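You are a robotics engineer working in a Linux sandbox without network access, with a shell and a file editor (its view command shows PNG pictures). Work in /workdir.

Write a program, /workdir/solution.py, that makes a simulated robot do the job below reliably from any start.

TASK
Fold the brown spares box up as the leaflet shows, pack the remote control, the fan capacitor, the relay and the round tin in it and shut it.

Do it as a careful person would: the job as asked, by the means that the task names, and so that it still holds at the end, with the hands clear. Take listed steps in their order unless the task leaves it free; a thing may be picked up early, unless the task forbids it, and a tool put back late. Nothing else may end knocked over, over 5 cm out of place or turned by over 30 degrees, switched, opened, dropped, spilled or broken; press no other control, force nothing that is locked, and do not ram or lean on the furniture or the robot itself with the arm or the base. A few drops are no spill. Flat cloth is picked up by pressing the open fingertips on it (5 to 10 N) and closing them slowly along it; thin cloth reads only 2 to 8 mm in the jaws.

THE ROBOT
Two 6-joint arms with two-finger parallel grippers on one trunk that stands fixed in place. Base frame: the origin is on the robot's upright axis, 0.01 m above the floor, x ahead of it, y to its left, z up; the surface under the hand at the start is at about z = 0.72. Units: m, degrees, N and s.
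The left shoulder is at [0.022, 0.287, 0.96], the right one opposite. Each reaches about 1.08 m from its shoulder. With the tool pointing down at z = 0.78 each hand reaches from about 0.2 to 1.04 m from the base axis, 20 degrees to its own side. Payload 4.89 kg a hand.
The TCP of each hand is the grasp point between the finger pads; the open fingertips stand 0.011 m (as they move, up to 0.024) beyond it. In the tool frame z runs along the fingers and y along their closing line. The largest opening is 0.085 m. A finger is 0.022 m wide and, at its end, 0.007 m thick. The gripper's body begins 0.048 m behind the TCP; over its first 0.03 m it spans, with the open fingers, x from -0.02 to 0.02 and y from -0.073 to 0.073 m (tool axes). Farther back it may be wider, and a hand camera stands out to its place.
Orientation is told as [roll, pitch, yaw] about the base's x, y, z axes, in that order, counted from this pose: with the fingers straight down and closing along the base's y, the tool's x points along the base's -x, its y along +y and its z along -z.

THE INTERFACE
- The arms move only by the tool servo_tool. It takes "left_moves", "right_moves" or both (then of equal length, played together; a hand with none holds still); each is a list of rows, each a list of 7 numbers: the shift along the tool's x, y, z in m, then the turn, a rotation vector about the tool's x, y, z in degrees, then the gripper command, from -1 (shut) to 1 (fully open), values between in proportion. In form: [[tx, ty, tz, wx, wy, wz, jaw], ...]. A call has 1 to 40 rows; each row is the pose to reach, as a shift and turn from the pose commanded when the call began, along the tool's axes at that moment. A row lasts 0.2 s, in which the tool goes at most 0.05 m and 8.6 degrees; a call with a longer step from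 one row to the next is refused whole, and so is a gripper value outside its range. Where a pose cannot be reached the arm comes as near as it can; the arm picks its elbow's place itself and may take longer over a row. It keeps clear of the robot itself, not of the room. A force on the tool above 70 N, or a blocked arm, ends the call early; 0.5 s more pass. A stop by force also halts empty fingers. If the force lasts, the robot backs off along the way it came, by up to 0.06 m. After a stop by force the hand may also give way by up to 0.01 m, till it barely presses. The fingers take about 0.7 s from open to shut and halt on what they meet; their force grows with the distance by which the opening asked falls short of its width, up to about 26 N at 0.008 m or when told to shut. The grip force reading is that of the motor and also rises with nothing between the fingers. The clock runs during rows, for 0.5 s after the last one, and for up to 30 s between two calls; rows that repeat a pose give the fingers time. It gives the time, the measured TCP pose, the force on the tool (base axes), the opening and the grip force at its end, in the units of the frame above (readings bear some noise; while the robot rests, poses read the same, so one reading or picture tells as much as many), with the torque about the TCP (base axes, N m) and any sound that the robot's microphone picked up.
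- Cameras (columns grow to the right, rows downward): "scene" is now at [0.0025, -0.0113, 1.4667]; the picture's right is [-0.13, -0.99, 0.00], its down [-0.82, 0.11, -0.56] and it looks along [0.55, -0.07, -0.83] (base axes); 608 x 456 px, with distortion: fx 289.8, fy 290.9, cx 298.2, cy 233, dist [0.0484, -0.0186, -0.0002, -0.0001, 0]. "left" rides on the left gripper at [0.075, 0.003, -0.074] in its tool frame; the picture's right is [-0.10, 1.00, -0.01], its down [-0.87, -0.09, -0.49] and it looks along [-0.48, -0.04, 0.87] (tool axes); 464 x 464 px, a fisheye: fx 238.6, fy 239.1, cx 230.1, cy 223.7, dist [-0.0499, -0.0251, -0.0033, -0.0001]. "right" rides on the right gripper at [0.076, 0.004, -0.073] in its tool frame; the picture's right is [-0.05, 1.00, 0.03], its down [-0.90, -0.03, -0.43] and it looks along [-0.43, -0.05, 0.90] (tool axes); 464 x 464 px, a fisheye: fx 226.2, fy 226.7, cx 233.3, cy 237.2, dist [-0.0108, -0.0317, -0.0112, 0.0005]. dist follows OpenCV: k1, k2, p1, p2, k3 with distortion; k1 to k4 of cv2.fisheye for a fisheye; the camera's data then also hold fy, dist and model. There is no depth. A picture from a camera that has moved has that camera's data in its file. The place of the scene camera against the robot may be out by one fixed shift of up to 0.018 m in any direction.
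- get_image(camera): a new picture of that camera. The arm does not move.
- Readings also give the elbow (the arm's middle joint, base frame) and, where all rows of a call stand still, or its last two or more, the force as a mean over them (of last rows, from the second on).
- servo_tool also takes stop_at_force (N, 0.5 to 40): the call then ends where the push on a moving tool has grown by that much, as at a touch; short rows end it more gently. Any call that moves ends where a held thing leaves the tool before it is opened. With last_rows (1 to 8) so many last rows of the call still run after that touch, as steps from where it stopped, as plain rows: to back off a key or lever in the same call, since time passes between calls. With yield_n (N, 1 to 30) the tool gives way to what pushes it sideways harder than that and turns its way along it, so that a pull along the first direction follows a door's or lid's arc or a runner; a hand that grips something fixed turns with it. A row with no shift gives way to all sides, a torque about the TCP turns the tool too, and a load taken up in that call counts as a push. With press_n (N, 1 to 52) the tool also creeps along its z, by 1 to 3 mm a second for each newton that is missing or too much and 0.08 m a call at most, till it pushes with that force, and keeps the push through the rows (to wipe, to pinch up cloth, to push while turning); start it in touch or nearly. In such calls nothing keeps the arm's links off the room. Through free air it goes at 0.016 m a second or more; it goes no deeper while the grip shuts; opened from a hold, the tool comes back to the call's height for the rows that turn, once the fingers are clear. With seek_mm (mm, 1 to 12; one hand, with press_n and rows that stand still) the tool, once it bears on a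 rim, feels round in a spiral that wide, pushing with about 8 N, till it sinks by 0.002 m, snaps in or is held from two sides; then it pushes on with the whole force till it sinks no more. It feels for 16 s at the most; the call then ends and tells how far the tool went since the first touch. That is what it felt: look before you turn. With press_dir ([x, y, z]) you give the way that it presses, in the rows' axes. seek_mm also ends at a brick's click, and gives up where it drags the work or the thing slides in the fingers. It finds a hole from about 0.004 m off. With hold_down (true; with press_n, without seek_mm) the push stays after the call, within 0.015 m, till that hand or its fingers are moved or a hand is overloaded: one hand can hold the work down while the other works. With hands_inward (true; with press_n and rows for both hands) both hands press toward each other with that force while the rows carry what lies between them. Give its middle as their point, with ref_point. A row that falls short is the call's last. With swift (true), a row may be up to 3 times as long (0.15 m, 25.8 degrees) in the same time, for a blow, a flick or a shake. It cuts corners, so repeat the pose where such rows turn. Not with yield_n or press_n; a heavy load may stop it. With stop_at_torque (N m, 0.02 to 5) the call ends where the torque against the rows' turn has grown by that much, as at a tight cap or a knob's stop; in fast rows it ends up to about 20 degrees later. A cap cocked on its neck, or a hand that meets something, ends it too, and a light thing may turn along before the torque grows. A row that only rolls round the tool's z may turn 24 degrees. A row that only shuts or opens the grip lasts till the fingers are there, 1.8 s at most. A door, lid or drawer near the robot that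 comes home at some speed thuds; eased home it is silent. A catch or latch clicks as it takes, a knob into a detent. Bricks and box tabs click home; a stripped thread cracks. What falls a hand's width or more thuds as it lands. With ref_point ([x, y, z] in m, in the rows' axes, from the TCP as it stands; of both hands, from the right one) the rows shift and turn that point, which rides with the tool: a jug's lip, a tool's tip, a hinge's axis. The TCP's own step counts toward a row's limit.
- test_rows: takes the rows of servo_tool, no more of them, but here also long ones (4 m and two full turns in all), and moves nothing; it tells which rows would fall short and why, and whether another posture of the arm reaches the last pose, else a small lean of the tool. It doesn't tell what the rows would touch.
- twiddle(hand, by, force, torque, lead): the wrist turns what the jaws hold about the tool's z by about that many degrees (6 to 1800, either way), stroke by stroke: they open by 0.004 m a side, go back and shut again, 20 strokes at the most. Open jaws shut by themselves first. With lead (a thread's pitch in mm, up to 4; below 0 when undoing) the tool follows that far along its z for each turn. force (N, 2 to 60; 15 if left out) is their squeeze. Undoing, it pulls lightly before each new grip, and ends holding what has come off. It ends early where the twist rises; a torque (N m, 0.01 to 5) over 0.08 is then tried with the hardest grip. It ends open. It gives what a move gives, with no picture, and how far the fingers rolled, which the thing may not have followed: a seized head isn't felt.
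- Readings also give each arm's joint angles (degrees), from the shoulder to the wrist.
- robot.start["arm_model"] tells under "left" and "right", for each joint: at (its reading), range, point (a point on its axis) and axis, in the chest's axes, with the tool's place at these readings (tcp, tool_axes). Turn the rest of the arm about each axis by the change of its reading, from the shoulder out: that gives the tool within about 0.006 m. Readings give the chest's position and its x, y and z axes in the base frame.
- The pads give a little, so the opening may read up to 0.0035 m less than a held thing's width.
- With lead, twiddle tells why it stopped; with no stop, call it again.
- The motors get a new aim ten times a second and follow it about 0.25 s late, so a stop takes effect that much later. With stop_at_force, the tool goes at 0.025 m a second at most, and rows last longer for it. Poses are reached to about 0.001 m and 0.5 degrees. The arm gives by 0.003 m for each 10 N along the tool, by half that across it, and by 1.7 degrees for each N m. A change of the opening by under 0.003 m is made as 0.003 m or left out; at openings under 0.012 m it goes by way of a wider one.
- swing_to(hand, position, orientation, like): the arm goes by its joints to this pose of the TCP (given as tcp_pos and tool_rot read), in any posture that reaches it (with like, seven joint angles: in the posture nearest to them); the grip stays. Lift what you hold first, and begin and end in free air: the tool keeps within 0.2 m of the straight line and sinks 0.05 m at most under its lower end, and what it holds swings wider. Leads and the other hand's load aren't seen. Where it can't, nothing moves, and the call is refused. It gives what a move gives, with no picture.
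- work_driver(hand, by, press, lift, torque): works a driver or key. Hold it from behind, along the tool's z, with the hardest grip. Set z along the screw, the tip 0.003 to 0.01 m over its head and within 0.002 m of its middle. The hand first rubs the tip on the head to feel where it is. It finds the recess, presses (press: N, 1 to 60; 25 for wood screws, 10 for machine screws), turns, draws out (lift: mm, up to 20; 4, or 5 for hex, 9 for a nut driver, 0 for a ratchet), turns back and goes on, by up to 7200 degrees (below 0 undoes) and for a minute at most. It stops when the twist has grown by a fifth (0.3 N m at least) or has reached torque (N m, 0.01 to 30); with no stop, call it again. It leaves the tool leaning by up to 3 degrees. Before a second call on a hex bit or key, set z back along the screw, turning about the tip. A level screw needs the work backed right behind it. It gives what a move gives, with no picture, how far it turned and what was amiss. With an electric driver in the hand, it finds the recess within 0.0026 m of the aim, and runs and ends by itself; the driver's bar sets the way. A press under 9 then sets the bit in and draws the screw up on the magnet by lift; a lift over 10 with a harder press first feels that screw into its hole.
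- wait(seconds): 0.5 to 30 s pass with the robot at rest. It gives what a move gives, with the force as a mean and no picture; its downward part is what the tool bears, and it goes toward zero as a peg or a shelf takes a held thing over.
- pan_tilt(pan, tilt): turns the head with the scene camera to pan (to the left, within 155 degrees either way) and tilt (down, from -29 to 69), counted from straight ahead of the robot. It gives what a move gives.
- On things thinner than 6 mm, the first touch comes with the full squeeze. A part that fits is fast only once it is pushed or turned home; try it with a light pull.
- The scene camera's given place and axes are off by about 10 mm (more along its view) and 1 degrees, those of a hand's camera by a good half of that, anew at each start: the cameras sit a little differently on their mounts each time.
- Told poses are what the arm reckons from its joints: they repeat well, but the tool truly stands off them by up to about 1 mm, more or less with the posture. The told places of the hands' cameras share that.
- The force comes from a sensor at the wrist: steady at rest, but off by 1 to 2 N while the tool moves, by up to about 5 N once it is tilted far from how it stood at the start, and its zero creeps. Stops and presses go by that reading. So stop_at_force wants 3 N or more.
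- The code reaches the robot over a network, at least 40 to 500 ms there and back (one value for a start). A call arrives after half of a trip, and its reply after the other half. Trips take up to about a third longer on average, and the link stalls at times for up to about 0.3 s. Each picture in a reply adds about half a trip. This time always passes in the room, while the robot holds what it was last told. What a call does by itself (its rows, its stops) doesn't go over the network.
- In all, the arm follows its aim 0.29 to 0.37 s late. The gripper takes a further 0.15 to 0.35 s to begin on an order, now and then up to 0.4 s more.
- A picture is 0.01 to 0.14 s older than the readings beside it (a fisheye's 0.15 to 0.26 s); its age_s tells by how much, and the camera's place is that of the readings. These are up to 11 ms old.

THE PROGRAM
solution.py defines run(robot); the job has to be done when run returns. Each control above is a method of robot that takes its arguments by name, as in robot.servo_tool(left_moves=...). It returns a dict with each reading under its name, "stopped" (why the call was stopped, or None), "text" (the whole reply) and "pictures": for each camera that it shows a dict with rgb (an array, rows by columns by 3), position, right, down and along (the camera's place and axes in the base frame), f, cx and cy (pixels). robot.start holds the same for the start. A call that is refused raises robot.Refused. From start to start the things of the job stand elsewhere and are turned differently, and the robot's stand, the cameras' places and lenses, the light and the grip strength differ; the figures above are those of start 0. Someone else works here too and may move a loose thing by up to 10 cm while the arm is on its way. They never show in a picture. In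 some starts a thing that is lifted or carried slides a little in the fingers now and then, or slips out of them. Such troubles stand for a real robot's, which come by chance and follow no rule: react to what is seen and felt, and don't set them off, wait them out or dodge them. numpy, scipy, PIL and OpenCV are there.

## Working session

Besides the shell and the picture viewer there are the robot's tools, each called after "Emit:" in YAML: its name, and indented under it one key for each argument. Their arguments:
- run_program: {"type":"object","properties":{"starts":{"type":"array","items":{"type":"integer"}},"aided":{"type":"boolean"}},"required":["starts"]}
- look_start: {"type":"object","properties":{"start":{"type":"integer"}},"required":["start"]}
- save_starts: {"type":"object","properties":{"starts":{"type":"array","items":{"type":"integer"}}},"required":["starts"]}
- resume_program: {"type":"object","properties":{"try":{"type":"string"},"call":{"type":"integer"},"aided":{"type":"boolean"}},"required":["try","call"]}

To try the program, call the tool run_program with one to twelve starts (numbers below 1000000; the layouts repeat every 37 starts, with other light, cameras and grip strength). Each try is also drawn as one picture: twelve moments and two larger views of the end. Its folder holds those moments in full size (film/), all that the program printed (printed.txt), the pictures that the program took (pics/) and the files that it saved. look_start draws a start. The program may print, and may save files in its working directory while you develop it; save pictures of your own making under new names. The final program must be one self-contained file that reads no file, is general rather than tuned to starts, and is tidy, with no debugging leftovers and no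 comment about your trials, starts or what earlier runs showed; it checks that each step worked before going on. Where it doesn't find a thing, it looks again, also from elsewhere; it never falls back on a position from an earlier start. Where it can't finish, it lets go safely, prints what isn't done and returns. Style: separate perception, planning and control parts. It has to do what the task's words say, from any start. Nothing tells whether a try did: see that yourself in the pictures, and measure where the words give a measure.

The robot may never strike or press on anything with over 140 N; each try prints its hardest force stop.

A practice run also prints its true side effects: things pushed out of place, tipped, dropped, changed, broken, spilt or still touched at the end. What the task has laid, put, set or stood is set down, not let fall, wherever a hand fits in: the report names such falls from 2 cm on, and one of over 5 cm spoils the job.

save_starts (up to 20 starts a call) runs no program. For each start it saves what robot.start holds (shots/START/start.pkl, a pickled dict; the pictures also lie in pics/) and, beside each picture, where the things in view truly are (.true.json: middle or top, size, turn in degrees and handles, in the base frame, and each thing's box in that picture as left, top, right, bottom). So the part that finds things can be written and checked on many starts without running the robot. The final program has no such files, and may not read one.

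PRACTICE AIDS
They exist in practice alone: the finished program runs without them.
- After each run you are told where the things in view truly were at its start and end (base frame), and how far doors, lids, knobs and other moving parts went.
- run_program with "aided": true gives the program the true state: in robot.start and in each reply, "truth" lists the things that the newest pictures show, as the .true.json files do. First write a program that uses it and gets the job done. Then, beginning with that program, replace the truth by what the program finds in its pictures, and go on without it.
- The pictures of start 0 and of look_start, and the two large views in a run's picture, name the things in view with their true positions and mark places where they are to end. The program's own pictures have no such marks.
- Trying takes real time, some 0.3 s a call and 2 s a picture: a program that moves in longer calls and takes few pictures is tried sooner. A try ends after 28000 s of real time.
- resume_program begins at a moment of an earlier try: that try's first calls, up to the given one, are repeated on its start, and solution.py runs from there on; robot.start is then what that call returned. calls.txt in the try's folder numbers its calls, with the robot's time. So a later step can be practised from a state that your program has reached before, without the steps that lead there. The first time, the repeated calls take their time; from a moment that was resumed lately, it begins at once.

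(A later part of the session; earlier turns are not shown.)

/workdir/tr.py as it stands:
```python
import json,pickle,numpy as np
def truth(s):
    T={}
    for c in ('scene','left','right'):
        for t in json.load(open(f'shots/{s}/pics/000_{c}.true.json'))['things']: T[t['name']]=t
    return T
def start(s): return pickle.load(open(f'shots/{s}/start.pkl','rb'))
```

```bash
cd /workdir && cat src/1_perception.py; cat mock.py; cat it1.py; cat build.py
```

```text
# ======================================================================================
# Perception
# ======================================================================================

TABLE_GUESS = 725.0
CARD_WARMTH, GLARE = 0.3, 205


def unclipped(rgb):
    """A picture with the red put back that overexposed card has lost."""
    red, green, blue = np.moveaxis(rgb, -1, 0)
    clipped = np.clip((red / max(np.percentile(red, 99), 205) - 0.96) / 0.025, 0, 1)
    return np.dstack([red + clipped * np.maximum(1.17 * green - red, 0), green, blue]).astype(np.float32)


class View:
    """A picture and its camera; mount is a correction (shift, turn) in the camera's own axes."""

    def __init__(self, picture, robot_balls, mount=np.zeros(6)):
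        self.picture, self.mount = picture, mount
        self.told = Frame(np.array(picture["position"]) * 1000,
                          np.column_stack([unit(np.array(picture[k])) for k in ("right", "down", "along")]))
        self.raw = cv2.GaussianBlur(np.asarray(picture["rgb"], np.float32), (0, 0), 0.7)
        self.rgb = unclipped(self.raw) + 4
        self.focal = np.array([picture["f"], picture.get("fy", picture["f"])])
        self.centre = np.array([picture["cx"], picture["cy"]])
        self.dist = np.array(picture.get("dist", np.zeros(5)), float)
        self.fisheye = picture.get("model") == "fisheye"
        self.warmth = np.log((self.rgb[..., 0] + 8) / (self.rgb[..., 2] + 8))
        self.clear = self.clear_pixels(robot_balls)

    @property
    def camera(self):
        return self.told(Frame(self.mount[:3], turn(self.mount[3:], 1)))

    def tones(self):
        """The picture on a scale that spreads both its shadows and its highlights."""
        return np.log(self.raw + 15) + (self.raw / max(float(np.percentile(self.raw, 99)), 210)) ** 3

    def project(self, points):
        x, y, z = np.moveaxis(self.camera.inverse()(points), -1, 0)
        k, off_axis = self.dist, np.hypot(x, y) + 1e-9
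        if self.fisheye:
            angle = np.arctan2(off_axis, z)
            radius = np.where(angle < 1.15, angle * np.polyval([*k[::-1], 1], angle ** 2), 9)
        else:
            slope = off_axis / np.maximum(z, 1)
            radius = np.where(slope < 1.5, slope * np.polyval([k[4], k[1], k[0], 1], slope ** 2), 9)
        return self.centre + self.focal * np.stack([x, y], -1) * (radius / off_axis)[..., None]

    def rays(self, pixels):
        lens = cv2.fisheye if self.fisheye else cv2
        flat = lens.undistortPoints(((pixels - self.centre) / self.focal)[:, None], np.eye(3), self.dist)[:, 0]
        return unit(np.c_[flat, np.ones(len(flat))]) @ self.camera.R.T

    def clear_pixels(self, robot_balls):
        """One where the picture shows the room, zero at its rim and where the robot is in the way."""
        height, width = self.warmth.shape
        pixels = grid((1.5, width), (1.5, height), 0, 4)[..., :2]
        in_lens = np.linalg.norm((pixels - self.centre) / self.focal, axis=-1) < (0.96 if self.fisheye else 2)
        clear = np.zeros(in_lens.shape, np.float32)
        clear[in_lens] = ~hidden(self.camera.o, self.rays(pixels[in_lens]), robot_balls)
        return cv2.resize(np.pad(clear[1:-1, 1:-1], 1), (width, height))

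    def shows(self, pixels):
        return sample(self.clear, pixels.reshape(len(pixels), -1, 2)).reshape(pixels.shape[:-1]) > 0.9

    def values(self, image, points):
        """An image's values at a two-dimensional array of points, and where the picture shows them."""
        pixels = self.project(points)
        return sample(image, pixels), self.shows(pixels)


def sample(image, pixels):
    """An image's values at a two-dimensional array of pixels."""
    return cv2.remap(image, pixels.astype(np.float32), None, cv2.INTER_LINEAR)


def grid(x_range, y_range, z, cell):
    x, y = np.meshgrid(np.arange(*x_range, cell), np.arange(*y_range, cell))
    return np.stack([x, y, np.full(x.shape, z)], -1).astype(float)


def find_blank(view, table):
    """The best match of the flat blank anywhere on the table, with a score of up to one."""
    cell, half = 6.0, 60
    points = grid((-250, 1500), (-1100, 1400), table + CARD, cell)
    warmth, seen = view.values(cv2.medianBlur(view.warmth, 3), points)
    bright = seen & (view.values(view.rgb[..., 1], points)[0] > 70)
    if bright.sum() < 500:
        return 0.0, None
    card_level = np.sort(warmth[bright])[-min(900, bright.sum() // 4)]
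    brown = np.clip((warmth - card_level) / CARD_WARMTH * 4 + 2, -1, 1)
    evidence = np.where(seen, np.where(bright, brown, -1), 0).astype(np.float32)
    best = (0.0, None)
    for yaw in range(-180, 180, 5):
        shape = np.zeros((2 * half + 1,) * 2, np.uint8)
        for panel in PANELS.values():
            cv2.fillConvexPoly(shape, np.int32(np.round(panel.outline @ turn(Z, yaw)[:2, :2].T / cell + half)), 1)
        rim = cv2.dilate(shape, np.ones((9, 9))) - shape
        scores = cv2.matchTemplate(evidence, np.float32(shape / shape.sum() - rim / rim.sum()) / 2, cv2.TM_CCORR)
        _, score, _, (column, row) = cv2.minMaxLoc(scores)
        if score > best[0]:
            x, y, _ = points[row + half, column + half]
            best = (score, Box(x=x, y=y, z=table, yaw=yaw))
    return best


class Contour:
    """The points of the box model that make an edge in a view."""

    def __init__(self, box, view):
        self.view, self.edges = view, np.arange(len(EDGE_POINTS))
        eye, middles = view.camera.o, box.rim()
        edge_seen, top_seen = (((box.rim(way) - middles) * (eye - middles)).sum(1) > 0 for way in (EDGE_OUTWARD, Z))
        self.corners = np.outer(np.where(edge_seen == top_seen, -CARD / 2, CARD / 2), Z)
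        self.pixels, along, within = (view.project(box.rim(offsets)) for offsets in (
            self.corners, self.corners + np.cross(EDGE_OUTWARD, Z), -EDGE_OUTWARD * CARD / 2))
        self.normals = unit(along - self.pixels)[:, ::-1] * (1, -1)
        self.normals *= np.sign((self.normals * (self.pixels - within)).sum(1))[:, None]
        beyond = [box.depth(eye, view.rays(self.pixels + self.normals * out)) for out in (1, 4)]
        self.against_room = np.isinf(np.minimum(*beyond))
        self.keep((beyond[0] > np.linalg.norm(middles - eye, axis=1) + 8) & view.shows(self.pixels))

    def keep(self, chosen):
        for name in ("edges", "corners", "pixels", "normals", "against_room"):
            setattr(self, name, getattr(self, name)[chosen])

    def profiles(self, image, offsets):
        return sample(image, self.pixels[:, None] + self.normals[:, None] * offsets[:, None])

    def snap(self, reach):
        """Moves the outer contour, within reach pixels, to where brown ends or, in glare, to any change of colour."""
        self.keep(self.against_room)
        self.count = len(self.pixels)
        if not self.count:
            return self
        offsets = np.arange(-reach - 3, reach + 3.1, 0.5)
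        warmth, rgb, raw = (self.profiles(image, offsets) for image in (self.view.warmth, self.view.rgb, self.view.raw))
        neutral = np.median(warmth[:, -3:])
        brown = rgb[..., 0] - np.exp(neutral) * rgb[..., 2]
        drop = np.maximum(brown[:, 5:-7] - brown[:, 7:-5], 0)
        inside, outside = (warmth[:, :-12] - neutral) / CARD_WARMTH, (warmth[:, 12:] - neutral) / CARD_WARMTH
        likely = drop * (inside > 0.25) * (outside < 0.65) * (inside - outside > 0.25)
        bright = raw[:, :-12, 1] > GLARE
        glared = bright[:, 0] & ((inside - outside).max(1) < 0.4)
        drop[glared] = np.linalg.norm(raw[:, 5:-7] - raw[:, 7:-5], axis=2)[glared]
        likely[glared] = (drop * bright)[glared]
        offsets = offsets[6:-6]
        peak = offsets[(likely / (1 + (offsets / reach) ** 2)).argmax(1)]
        weights = drop ** 2 * (abs(offsets - peak[:, None]) < 1.6) + 1e-9
        self.pixels = self.pixels + self.normals * (weights @ offsets / weights.sum(1))[:, None]
        self.keep(likely.max(1) > 2)
        return self

    def errors(self, box):
        return ((self.view.project(box.rim(self.corners, self.edges)) - self.pixels) * self.normals).sum(1)


def fit(box, views, spreads, mounts=(), reaches=(12, 6, 3, 3)):
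    """Fits the box's outer contour to pictures.

    spreads names the values that may change, each with its likely error; mounts are camera
    corrections to fit in place. Gives the box and the share of the contour that each view confirms.
    """
    names = list(spreads)
    prior = np.array([box[name] for name in names] + [0.0] * 6 * len(mounts))
    scale = np.array(list(spreads.values()) + [6, 6, 6, 0.7, 0.7, 0.7] * len(mounts), float)
    values = np.concatenate([prior[:len(names)], *mounts])

    def unpack(values):
        for mount, fitted in zip(mounts, values[len(names):].reshape(-1, 6)):
            mount[:] = fitted
        return box.changed(**dict(zip(names, values)))

    def residuals(values, tolerance):
        fitted = unpack(values)
        errors = np.concatenate([contour.errors(fitted) for contour in contours])
        tempered = np.sign(errors) * tolerance * np.sqrt(np.log1p((errors / tolerance) ** 2))
        return np.r_[tempered, (values - prior) / scale]

    for reach in reaches:
        contours = [Contour(unpack(values), view).snap(reach) for view in views]
        values = least_squares(residuals, values, x_scale=scale, args=[reach / 4], max_nfev=12).x
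    fitted = unpack(values)
    return fitted, [(abs(contour.errors(fitted)) < 1.2).sum() / max(contour.count, 25) for contour in contours]


def search_box(box, *views):
    """The place near the believed one where the box's outer contour suits some pictures best."""
    middles = box.frame(grid((-120, 121), (-120, 121), 0, 8).reshape(-1, 1, 3))
    yaws = box["yaw"] + np.arange(-32, 33, 4)
    scores = np.zeros((len(yaws), len(middles)))
    for view in views:
        contour = Contour(box, view)
        contour.keep(contour.against_room)
        if len(contour.pixels) < 10:
            continue
        eye = view.camera.o
        distances = np.linalg.norm(box.rim()[contour.edges] - eye, axis=1)[:, None]
        inner, outer = (box.frame.inverse()(eye + distances * view.rays(contour.pixels + contour.normals * out))
                        for out in (-7, 7))
        for yaw, score in zip(yaws, scores):
            (card, seen), (room, also_seen) = (view.values(view.warmth, middles + points @ turn(Z, yaw).T)
                                               for points in (inner, outer))
            score += (np.clip(card - room, -CARD_WARMTH / 2, CARD_WARMTH / 2) * seen * also_seen).sum(1)
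    x, y, _ = middles[scores.max(0).argmax(), 0]
    return box.changed(x=x, y=y, yaw=yaws[scores.max(1).argmax()]) if scores.any() else box


def crease_angle(box, view, name):
    """The angle of a crease at which the panels beyond it cover the card in a picture and end at sharp edges."""
    angles, edges = np.arange(-15.0, box[name] + 30, 1.5), edges_beyond(name)
    boxes = [box.changed(**{name: angle}) for angle in angles]
    sweep = np.array([folded.rim(edges=edges) for folded in boxes])
    travel = np.linalg.norm(sweep[-1] - sweep[0], axis=1)
    outermost = np.argsort(-travel)[:np.sum(travel > 0.55 * travel.max())]
    outermost = outermost[::1 + len(outermost) // 25]
    pixels = view.project(sweep[:, outermost]).reshape(-1, 2)
    pixels = pixels[view.shows(pixels)]
    if not len(pixels):
        return 0.0
    rays, brown = view.rays(pixels), brownness(box, view, pixels)
    shades = np.log(view.rgb.mean(2) + 15)

    def score(folded):
        contour = Contour(folded, view)
        contour.keep(np.isin(contour.edges, edges[outermost]))
        covered = brown @ np.isfinite(folded.depth(view.camera.o, rays))
        if not len(contour.pixels):
            return covered
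        slopes = abs(np.diff(contour.profiles(shades, np.arange(-1.5, 5, 3))))
        return covered + 4 * np.clip((slopes[:, 0] - slopes[:, 1]) / 0.15, 0, 1).sum()

    return max(boxes, key=score)[name]


def brownness(box, view, pixels):
    """From -1 where pixels have the colour of the room round the box to 1 where they have the card's."""
    contour = Contour(box, view)
    room = np.median(contour.profiles(view.warmth, np.array([6.0]))[contour.against_room])
    warmth, red = (sample(image, pixels[None])[0] for image in (view.warmth, view.rgb[..., 0]))
    return np.clip((warmth - room) / CARD_WARMTH * 4 - 2, -1, 1) * np.clip(red / 25 - 1, 0, 1)


def locate(box, view, loose, unknown):
    """The box as a picture shows it, or None. Loose creases may be a little off, unknown ones anywhere."""
    place = dict(x=6, y=6, yaw=2)
    for search in (False, True):
        found, _ = fit(search_box(box, view) if search else box, [view], place, reaches=(12, 6))
        for name in unknown:
            found = found.changed(**{name: crease_angle(found, view, name)})
        found, (share,) = fit(found, [view], {**place, **dict.fromkeys(loose, 1.5)}, reaches=(6, 3, 3))
        if share > 0.6:
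            return found
    return None


LEAFLET_SIZE, LEAFLET_LEAN = np.array([110.0, 428.0, 304.0]), 29.0
DRAWINGS = np.array([(0, y, z) for z, row in ((228, range(-164, 165, 82)), (138, range(-164, 165, 82)),
                                              (49, (-123, 41, 164))) for y in row])


def find_leaflet(views, box):
    """The block that holds the leaflet, a white sheet with rows of drawings that leans back on its stand."""
    corners = np.array(list(itertools.product([0], (-40, 40), (-30, 30))))[:, None]
    along, edge = (np.arange(8) - 3.5) / 8, np.full(8, 0.5)
    rim = np.c_[np.zeros(32), np.r_[along, along, edge, -edge], np.r_[edge, -edge, along, along]]
    lighter, darker = (np.vstack([*(DRAWINGS + share * corners), rim * (LEAFLET_SIZE + beyond) + Z * LEAFLET_SIZE / 2])
                       for share, beyond in ((1, -20), (0.35, 20)))

    def scores(feet, R):
        total = 0.0
        for view in views:
            (light, seen), (dark, also_seen) = (view.values(view.rgb[..., 2], feet + points @ R.T)
                                                for points in (lighter, darker))
            total = total + (np.clip(np.log((light + 8) / (dark + 8)), -0.1, 0.3) * seen * also_seen).sum(1)
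        return total

    foot, yaw = box.frame((250, 0, 0)), box["yaw"]
    for cell, span, yaw_span in ((15, 300, 70), (4, 20, 6)):
        feet = foot + grid((-span, span + 1), (-span, span + 1), 0, cell).reshape(-1, 1, 3)
        feet = feet[box.frame.inverse()(feet[:, 0])[:, 0] > HALF_WIDTH]
        yaws = yaw + np.arange(-yaw_span, yaw_span + 1, cell / 3)
        table = np.array([scores(feet, turn(Z, yaw) @ turn(Y, LEAFLET_LEAN)) for yaw in yaws])
        yaw, foot = yaws[table.max(1).argmax()], feet[table.max(0).argmax(), 0]
    R = turn(Z, yaw) @ turn(Y, LEAFLET_LEAN)
    return Block(Frame(foot + R @ (LEAFLET_SIZE * (0.5, 0, 0.5)), R), LEAFLET_SIZE)


TRAY_HEIGHT, TRAY_FLOOR = 12.0, 4.0


def find_tray(views, box):
    """The block of the blue tray, or None."""
    cell = 3.0
    points = box.frame(grid((-600, 600), (-800, 300), TRAY_HEIGHT * 0.75, cell))
    votes = 0.0
    for view in views:
        warmth, seen = view.values(view.warmth, points)
        lit = seen & (view.values(view.rgb[..., 2], points)[0] > 50)
        if lit.any():
            votes = votes + seen * np.where(lit & (warmth < np.median(warmth[lit]) - 0.2), 1.2, -1.0)
    blue = cv2.morphologyEx(np.uint8(votes > 0), cv2.MORPH_OPEN, np.ones((2, 2)))
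    blue = cv2.morphologyEx(blue, cv2.MORPH_CLOSE, np.ones((5, 5)))
    for shape in sorted(cv2.findContours(blue, cv2.RETR_EXTERNAL, cv2.CHAIN_APPROX_SIMPLE)[0],
                        key=cv2.contourArea, reverse=True):
        (column, row), sides, yaw = cv2.minAreaRect(shape)
        if 140 < min(sides) * cell and max(sides) * cell < 300:
            middle = points[round(row), round(column)] - Z * TRAY_HEIGHT / 4
            return Block(Frame(middle, turn(Z, box["yaw"] + yaw)), np.array([*np.multiply(sides, cell), TRAY_HEIGHT]))
    return None
"""Kinematic dry run of the whole job on a layout."""
from dev import *
import dev,builtins
SC=pickle.load(open('scenes.pkl','rb'))
class Mock:
    class Refused(Exception): pass
    def __init__(s,n):
        r=start(n); s.P={h:rpose(r,h) for h in HANDS}; s.t=s.least=s.calls=0; s.worst={}; s.job=None; s.start=s.reply()
    def reply(s):
        r=dict(stopped=None,text='heard: click')
        for h,p in s.P.items(): r.update({h+'_tcp_pos':p.p/1000,h+'_tool_rot':Rotation.from_matrix(p.R@DOWN).as_euler('xyz',degrees=True),h+'_grip_width':p.w/1000,h+'_ft_force':[0,0,0]})
        return r
    def note(s,k,v): s.worst[k]=min(s.worst.get(k,999),v)
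    def servo_tool(s,left_moves=None,right_moves=None,**kw):
        M={h:m for h,m in zip(HANDS,(left_moves,right_moves)) if m}; P0=dict(s.P); n=len(list(M.values())[0]); assert 0<n<=40
        for i in range(n):
            for h,m in M.items():
                r=np.array(m[i]); q=Pose(P0[h].p+P0[h].R@r[:3]*1000,P0[h].R@turn(r[3:6],1),max(s.least,(r[6]+1)*42.5))
                assert np.linalg.norm(q.p-s.P[h].p)<50 and np.linalg.norm(turn_between(q.R,s.P[h].R))<8.6
                s.P[h]=q
            A={h:Arm(h,s.P[h]) for h in HANDS}; s.note('gap',gap(A[LEFT].balls,A[RIGHT].balls))
            for h in M:
                a=A[h]; s.note('far',a.far_slack); s.note('near',a.near_slack); s.note('roll',176-abs(a.roll))
                for k,b in zip(('leaf','bin'),s.job.planner.obstacles): s.note(k,b.clearance(a.balls)+6)
        if 'press_n' in kw:
            for h in M:
                if s.P[h].tip[2]-s.job.box['z']<30: s.P[h]=s.P[h].shifted(z=s.job.box['z']+3.5-Arm(h,s.P[h]).pads[:,2].min())
        s.t+=n*.2+.8; s.calls+=1; return s.reply()
    def wait(s,seconds): s.t+=seconds; return s.reply()
def why(pl,box,hand,stroke):
    W={}; b=box
    def note(k,v): W[k]=min(W.get(k,999),v)
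    for i,mv in enumerate(stroke):
        b=b.changed(**mv.folds); p=b.frame(mv.poses[-1]); note(f'card{i}',b.clearance(placed(hand_balls(max(4,round(p.w)))[1],p))+2)
        for p in mv.poses:
            a=Arm(hand,box.frame(p)); note('far',a.far_slack-8); note('near',a.near_slack-15); note('roll',170-abs(a.roll)); note('tab',(a.body[:,2]-a.body[:,3]).min()-pl.table-2)
            for k,o in zip(('leaf','bin','tray'),pl.obstacles+pl.loaded_tray): note(k,o.clearance(a.balls))
    return ','.join(f'{k}{v:.0f}' for k,v in W.items() if v<0) or 'ok'
def explain(self,box,ways,stage=Planner.stage):
    ways=[[{h:list(S) for h,S in d.items()} for d in w] for w in ways]
    try: return stage(self,box,ways)
    except Failed:
        if os.environ.get('WHY'):
            for d in sum(ways,[]):
                for h,S in d.items(): print('  ',h,' | '.join(why(self,box,h,s) for s in S[:int(os.environ['WHY'])]))
        raise
Planner.stage=explain
def mock_items(n,job,m):
    T=truth(n)
    dev.find_items=lambda v,*a:{k:Block(Frame(np.array(T[k]['centre'])*1000,turn(Z,T[k]['yaw'])),np.array(T[k]['size'])*1000-Y*ITEMS[k].pins) for k in ITEMS}
    dev.confirm_item=lambda v,k,item:item
    pu=job.pick_up
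    def pick_up(h,k,p):
        m.ev.append(f'{h[0]}:{k.split()[-1][:3]}:{job.next_grasps()[1][0][0]:.0f}'); m.least=p.w-10
        try: return pu(h,k,p)
        finally: m.least=0
    job.pick_up=pick_up
def dry(n,verbose=False):
    m=Mock(n); job=m.job=Job(m); b=tbox(n); sc=SC[n%37]
    dev.find_leaflet=lambda *a:Block(Frame(*sc[0]),sc[1]); dev.find_tray=lambda *a:Block(Frame(*sc[2]),sc[3])
    dev.find_blank=lambda *a:(1,b); dev.fit=lambda box,views,*a,**k:(box,[1]*len(views)); dev.search_box=dev.locate=lambda box,*a:box
    class V: fisheye=True
    rng=np.random.default_rng(n+1000*int(os.environ.get('SEED',0)))
    if 'SEED' in os.environ:
        N=lambda s:np.r_[rng.normal(0,s,2),0]; sc=[(sc[0][0]+N(8),sc[0][1]),sc[1],(sc[2][0]+N(5),sc[2][1]),sc[3]]
        dev.locate=lambda box,v,loose,unknown:box.changed(x=box['x']+rng.normal(0,1.5),y=box['y']+rng.normal(0,1.5),yaw=box['yaw']+rng.normal(0,.6),**{k:box[k]+rng.uniform(-3,3) for k in unknown})
    job.hands.view=lambda *a:V
    ev=m.ev=[]; sl=job.slide; vf=job.view_from
    def slide(p,*a): q=b.frame.inverse()(p.frame.o); ev.append(f"slide({q[0]:.0f},{q[1]:.0f},{p['yaw']-b['yaw']:.0f})"); sl(p,*a)
    def view_from(*a,**k):
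        v=vf(*a,**k)
        if v is None: ev.append('noview')
        return v
    job.slide=slide; job.view_from=view_from; out=f'{n}:'; t0=time.time()
    if 'mock_items' in globals(): mock_items(n,job,m)
    for i,(label,step) in enumerate(job.steps()):
        m.worst={}; ev.clear(); fail=False; t=time.time()
        for k in range(3):
            try: step(); fail=False; job.planner.awkward.clear(); break
            except Failed as e: ev.append(('FAIL ' if k==2 else 'retry ')+str(e)[4:]); fail=True; job.recover(e)
        ev+=[f'{k}{v:.0f}' for k,v in m.worst.items() if v<-1]
        if time.time()-t>8: ev.append(f'{time.time()-t:.0f}s')
        if ev: out+=f" [{i} {' '.join(ev)}]"
        if fail: break
    print(out,f'T={m.t:.0f} calls={m.calls} cpu={time.time()-t0:.0f}',flush=True); return job
if __name__=='__main__':
    from multiprocessing import Pool
    L=list(map(int,sys.argv[1:])) or list(range(37))
    def f(n): dry(n)
    with Pool(2) as p: p.map(f,L,1)
from it0 import *
import dev
from multiprocessing import Pool
S,C=sets(sys.argv[1:] or ('059*','061*','062*','068*','069*','07*'))
def one(k):
    d,i,R=S[k]; T=R[-1]['T']; views=[mkview(r) for r in R]; fl=R[-1]['args'][0]
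    if isinstance(fl,Block): fl=fl.frame.o-Z*2
    t0=time.time(); W=[n for n in ITEMS if n in R[-1]["items"]]; F=find_items(views,fl); out={}
    for n in W:
        if np.linalg.norm((titem(T,n).frame.o-fl)[:2])>190 and n not in F: continue
        t=titem(T,n); f=F.get(n); out[n]=np.r_[t.frame.inverse()(f.frame.o),(turn_between(t.frame.R,f.frame.R)[2]+90)%180-90 if not ITEMS[n].round else 0,(f.size-t.size)[:2]] if f else np.full(6,99)
    return d,i,out
with Pool(2) as p: Rr=p.map(one,range(len(S)),1)
for n in ITEMS:
    A=[(d,i,o[n]) for d,i,o in Rr if n in o]; E=np.array([a[2] for a in A]); m=np.median(E,0)
    print(n,len(E),'median',m)
    for d,i,e in A:
        if (abs(e-m)>(3,3,9,4,4,9)).any(): print('   ',d,i,V(e))
"""build.py final | build.py [last=N] [from=RUNPREFIX:STEP] [tries=N]"""
import sys,glob,base64,pickle,os
src=''.join(open(f).read() for f in sorted(glob.glob('src/*.py')))
if sys.argv[1:]==['final']: open('solution.py','w').write(src); sys.exit()
o=dict(a.split('=') for a in sys.argv[1:]); snap=None
if 'from' in o:
    exec(src+open('spy.py').read().replace('def print(','def _p(')); d,i=o['from'].split(':'); d=glob.glob(f'runs/{d}')[0]
    b=pickle.load(open(d+'/dev.pkl','rb'))['snaps'][int(i)]; snap=base64.b64encode(b); print(os.path.basename(d),'call',pickle.loads(b)['n'])
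open('solution.py','w').write(src+open('spy.py').read()+(open(o['exp']).read() if 'exp' in o else '')+f"EXP_AT = {o.get('at',0)}\nSNAP = {snap!r}\nCHEAT = {o.get('cheat',0)}\nLAST = {o.get('last',99)}\nATTEMPTS = {o.get('tries','ATTEMPTS')}\n")
```

```bash
cd /workdir && cp -r src src_068 && cat it0.py && cat it6.py && cat dev.py && ls runs | tail -32 && ./L 068_start500002 14 | cut -c1-220 | head -70
```

```text
from dev import *
def titem(T,n):
    t=T[n]; return Block(Frame(np.array(t['centre'])*1000,turn(Z,t['yaw'])),np.array(t['size'])*1000)
def sets(pat=('054*','059*','06*','07*')):
    S,C=[],[]
    for d in sorted(sum((glob.glob('runs/'+p) for p in pat),[])):
        if not os.path.exists(d+'/dev.pkl'): continue
        D=load(d); R=D['rec']
        for i,r in enumerate(R):
            if 'items' in r and r['T']: S.append((d[5:],i,R[i-r['count']+1:i+1]))
            if 'confirm' in r and r['T']: C.append((d[5:],i,r))
    return S,C
def wire(im,v,B,col,scale=1,rnd=False):
    c=np.array([(-1,-1),(1,-1),(1,1),(-1,1)]) if not rnd else np.array([(cos(a),sin(a)) for a in range(0,360,20)])
    P=v.project(B.frame(np.c_[c,np.ones(len(c))]*B.size/2)); cv2.polylines(im,[np.int32(((P+.5)*scale-.5)*16)],True,col,1,cv2.LINE_AA,4)
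if __name__=='__main__':
    S,C=sets(); print(len(S),len(C)); ims=[]
    for d,i,R in S[::4][:5]:
        tray=R[-1]['args'][0]; P=Frame(tray.frame.o*(1,1,0),tray.frame.R)(grid((-135,135),(-135,135),tray.frame.o[2]-6+24,1)); L=[]
        for r in R:
            v=mkview(r); im,seen=v.values(bgr(v),P); im[~seen]//=2; ims.append(im); L.append(np.where(seen[...,None],im,np.nan))
        ims+=[ims[0]*0]*(4-len(R)); ims.append(np.nan_to_num(np.nanmedian(L,0)).astype(np.uint8))
    montage(ims,5,1)
"""true versus false scores of the item finder"""
from it0 import *
import dev
from multiprocessing import Pool
S,C=sets(('059*','061*','062*','068*','069*','07*')); seen=set(); S2=[]
for s in S:
    k=(s[0].split('_')[1],len(s[2][-1]['items']),tuple(np.round(np.asarray(getattr(s[2][-1]['args'][0],'frame',s[2][-1]['args'][0])[0]).ravel()/100)))
    if k not in seen and (k[1]==4 or s[0]>'062'): seen.add(k); S2.append(s)
S=S2
if len(sys.argv)>1: exec(open(sys.argv[1]).read(),dev.__dict__)
def one(k):
    d,i,R=S[k]; T=R[-1]['T']; views=[mkview(r) for r in R]; fl=R[-1]['args'][0]
    if isinstance(fl,Block): fl=fl.frame.o-Z*2
    out={}
    for n,kind in dev.ITEMS.items():
        p=dev.Plan(views,kind,fl+Z*kind.size,SEARCH_REACH); L=p.likeness(); t=titem(T,n)
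        E=np.max([p.edge_fits(y,s) for y in ([0] if kind.round else range(0,180,3)) for s in (.92,.98,1.04)],0); sc=E+L
        near=np.linalg.norm((p.points-t.frame.o)[...,:2],axis=2)<9
        on={m:(abs(titem(T,m).frame.inverse()(p.points))<titem(T,m).size/2+10).all(2) for m in ITEMS}; anyon=np.any(list(on.values()),0); oth=anyon&~on[n]
        inr=np.linalg.norm((t.frame.o-fl)[:2])<170
        j=np.where(near,sc,-9).argmax(); f=np.where(~anyon,sc,-9).argmax()
        out[n]=(sc.flat[j] if inr else np.nan,E.flat[j] if inr else np.nan,sc.flat[f],E.flat[f],sc[oth].max() if oth.any() else 0)
    return d,i,out
with Pool(2) as p: Rr=p.map(one,range(len(S)),1)
print(len(S),'sets')
for n in ITEMS:
    A=[(d[9:]+':'+str(i),o[n]) for d,i,o in Rr]; E=np.array([a[1] for a in A]); print(n,'median',np.nanmedian(E,0).round(2).tolist())
    print('  low true ',*(f'{d} {e[0]:.2f}({e[1]:.2f})' for d,e in sorted((a for a in A if a[1][0]==a[1][0]),key=lambda a:a[1][0])[:6]))
    print('  high false',*(f'{d} {e[2]:.2f}({e[3]:.2f})' for d,e in sorted(A,key=lambda a:-a[1][2])[:6]))
    print('  on other ',*(f'{d} {e[4]:.2f}' for d,e in sorted(A,key=lambda a:-a[1][4])[:3]))
import os; os.environ["OMP_NUM_THREADS"]=os.environ["OPENBLAS_NUM_THREADS"]="1"
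import os,time,lib0,sys,glob,pickle
from tr import *
exec(''.join(open(f).read() for f in sorted(glob.glob('src/*.py'))))
np.set_printoptions(precision=2,suppress=True,linewidth=200)
def rpose(r,h): return Pose(np.array(r[h+'_tcp_pos'])*1000,Rotation.from_euler('xyz',r[h+'_tool_rot'],degrees=True).as_matrix()@DOWN,min(85,r[h+'_grip_width']*1000))
def rballs(r):
    return np.vstack([np.vstack([a.pads,a.body]) for a in [Arm(h,rpose(r,h)) for h in HANDS]])
def tbox(s):
    o,R=lib0.boxpose({'truth':list(truth(s).values())}); return Box(x=o[0],y=o[1],z=o[2],yaw=np.degrees(np.arctan2(R[1,0],R[0,0])))
def montage(ims,cols,scale=1,out='v/a.png'):
    h=max(i.shape[0] for i in ims); w=max(i.shape[1] for i in ims)
    ims=[cv2.copyMakeBorder(i,0,h-i.shape[0],0,w-i.shape[1],0) for i in ims]; ims+=[ims[0]*0]*(-len(ims)%cols)
    cv2.imwrite(out,cv2.resize(np.vstack([np.hstack(ims[i:i+cols]) for i in range(0,len(ims),cols)]),None,fx=scale,fy=scale,interpolation=cv2.INTER_AREA))
def bgr(v): return np.ascontiguousarray(np.asarray(v.picture['rgb'])[...,::-1])
def draw(box,v,snap=3,scale=2):
    im=cv2.resize(bgr(v),None,fx=scale,fy=scale); c=Contour(box,v); P=lambda q:tuple(np.int32(((q+.5)*scale-.5).round()))
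    for q,a in zip(c.pixels,c.against_room): cv2.circle(im,P(q),2,(0,0,255) if a else (255,0,0),-1)
    c.snap(snap)
    for q,e in zip(c.pixels,c.errors(box)): cv2.circle(im,P(q),2,(0,255,0) if abs(e)<1.2 else (0,255,255),-1)
    im[cv2.resize(v.clear,None,fx=scale,fy=scale)<.9]//=2
    return im
exec(open('spy.py').read().replace('def print(','def _p(').replace('def run(','def _run('))
def load(d):
    d=glob.glob(f'runs/{d}')[0] if not d.startswith('runs') else d; D=pickle.load(open(d+'/dev.pkl','rb'))
    F=sorted((f for f in glob.glob(d+'/pics/*.png') if '/000_' not in f),key=lambda f:int(os.path.basename(f).split('_')[0]))[-len(D['rec']):]
    for r,f in zip(D['rec'],F): assert r['camera'] in os.path.basename(f); r['file']=f
    return D
def mkview(r,mount=None):
    return View({**r['picture'],'rgb':cv2.imread(r['file'])[...,::-1]},np.vstack([Arm(h,p).balls for h,p in r['poses'].items()]),r['mount'] if mount is None else mount)
061_start7
061_start8
061_start9
062_start121
062_start123
062_start124
062_start125
062_start126
062_start128
062_start130
062_start131
062_start134
062_start135
062_start136
062_start138
067_start12
067_start500001
067_start500002
067_start500004
067_start500014
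067_start500050
067_start500052
067_start500072
068_start12
068_start138
068_start500001
068_start500002
068_start500004
068_start500050
068_start500052
068_start500062
068_start500072
STEP 14 pack the fan capacitor call=388 t=971/1620
  389 R(33.7 -15.1 271.3)w84.9 
  390 R(-251.8 -257.1 79.1)w84.9 
  391 R(-252.6 -256.4 54.3)w84.9 
 CONFIRM37 fan capacitor:(-1.8 -0.1 0.9 -0.6 -0.7 -0.7)
  394 R(-252.5 -257.5 45.8)w58.0 
  395 R(-252.9 -258.4 15.5)w58.0 stop_at_force=6.0 
  396 R(-252.9 -258.4 14.0)w50.4 
  397 R(-253.1 -258.6 83.6)w50.4 capacitor(-254.1 -261.8 83.2)166/0 
  398 R(-54.0 -22.8 81.2)w39.6 capacitor(-59.3 -30.4 12.2)92/0 !! stopped in row 12 (right hand): the held thing left the tool; the commanded pose is now the measured one
PRINT pack the fan capacitor: the item slipped out of the fingers
  399 R(-54.2 -23.1 82.9) 
  400 R(-54.2 -23.1 82.7)w8.0 
  401 R(-54.1 -23.0 142.8)w8.0 
  402 R(-54.1 -23.0 142.7)w8.0 
  403 R(-52.2 18.1 270.7)w85.1 
 LOOK38 err(0.3 -1.0 0.4 0.0) WT=90/85 IW=90/94 LW=93/90
  406 R(-52.1 18.0 270.6)w85.1 
  407 R(-177.7 -289.6 151.8)w85.1 
  410 R(-177.7 -289.5 151.8)w85.1 
  411 R(-130.9 -373.5 132.7)w85.1 
  414 R(-131.9 -373.5 132.7)w85.1 
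  415 R(-216.2 -438.6 120.7)w85.1 
  418 R(-216.1 -438.5 120.7)w85.1 
  419 R(-258.0 -371.1 152.0)w85.1 
 ITEMS42 fan capacitor:None relay:(-1.3 0.6 0.2 0.2 0.4 0.6) round tin:(-0.6 -0.5 0.3 -72.0 1.8 1.8)
  422 R(-257.9 -371.1 151.9)w85.1 
  423 R(-269.2 -328.5 80.4)w85.1 
  424 R(-269.0 -329.4 56.6)w85.1 
 CONFIRM43 relay:(-1.4 -1.5 0.6 0.7 -0.6 -0.2)
  427 R(-266.9 -329.1 45.7)w43.9 
  428 R(-267.0 -329.4 16.2)w43.9 stop_at_force=6.0 
  429 R(-266.9 -329.4 14.8)w32.0 relay(-271.1 -330.8 15.2)107/0 
  430 R(-266.9 -330.3 81.2)w32.0 relay(-271.1 -330.8 81.2)107/0 
  431 R(0.5 -23.7 83.3)w32.0 relay(-4.3 -23.6 84.2)91/0 
  432 R(2.5 -22.9 13.7)w32.0 stop_at_force=4.0 relay(-1.3 -22.6 14.2)91/0 !! stopped in row 20 (right hand): the force on the tool changed by as much as was asked; the commanded pose now lies on the row's line, as far al
  433 R(2.5 -22.8 14.7)w40.7 
  434 R(2.4 -23.2 44.8)w40.7 
  435 R(2.3 -24.0 80.5)w40.7 
  436 R(-51.4 17.1 269.2)w84.9 
 LOOK44 err(0.1 -1.1 0.4 -0.0) WT=90/85 IW=90/94 LW=93/90
  439 R(-51.4 17.1 269.2)w84.9 
  440 R(-229.6 -280.9 131.2)w84.9 
  441 R(-295.7 -391.4 80.1)w84.9 
  442 R(-294.3 -392.8 53.7)w84.9 
 CONFIRM45 round tin:(0.2 -1.4 0.9 -72.0 -0.4 -0.4)
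  445 R(-293.3 -391.7 44.7)w54.1 
  446 R(-293.4 -391.8 15.6)w54.1 stop_at_force=6.0 
  447 R(-293.3 -391.7 13.4)w40.0F(-0.1 -1.3 3.8) 
  448 R(-293.7 -391.9 81.5)w40.0 tin(-294.5 -391.6 82.2)71/0 
  449 R(54.1 -22.8 83.2)w40.0 tin(53.7 -22.8 84.2)85/2 
  450 R(55.8 -23.5 13.7)w40.0 stop_at_force=4.0 tin(55.7 -23.6 14.2)85/1 !! stopped in row 20 (right hand): the force on the tool changed by as much as was asked; the commanded pose now lies on the row's line, as far alo
  451 R(55.6 -22.0 15.3)w48.3 tin(55.5 -23.1 12.2)84/0 
  452 R(55.7 -22.2 44.7)w48.8 
  453 R(55.7 -22.0 81.5)w48.8 
  454 R(32.3 -13.9 269.8)w85.1 
 LOOK46 err(0.9 -0.3 0.4 0.0) WT=90/86 IW=90/94 LW=93/90
  457 R(32.3 -13.9 269.7)w85.1 
  458 R(33.0 -15.9 270.8)w85.1 
 LOOK47 err(0.9 -0.5 0.4 -0.0) WT=90/86 IW=90/94 LW=93/90
  461 R(33.1 -15.9 270.7)w85.1 
  462 R(-259.9 -270.2 143.3)w85.1 
  465 R(-259.8 -270.1 143.2)w85.1 
  466 R(-183.9 -311.6 158.1)w85.1 
  469 R(-184.1 -311.5 158.2)w85.1 
  470 R(-251.8 -374.2 152.5)w85.1 
  473 R(-251.8 -374.2 152.4)w85.1 
  474 R(-314.0 -309.4 124.1)w85.1 
 ITEMS51 fan capacitor:None
  477 R(-314.0 -309.5 124.1)w85.1 
```

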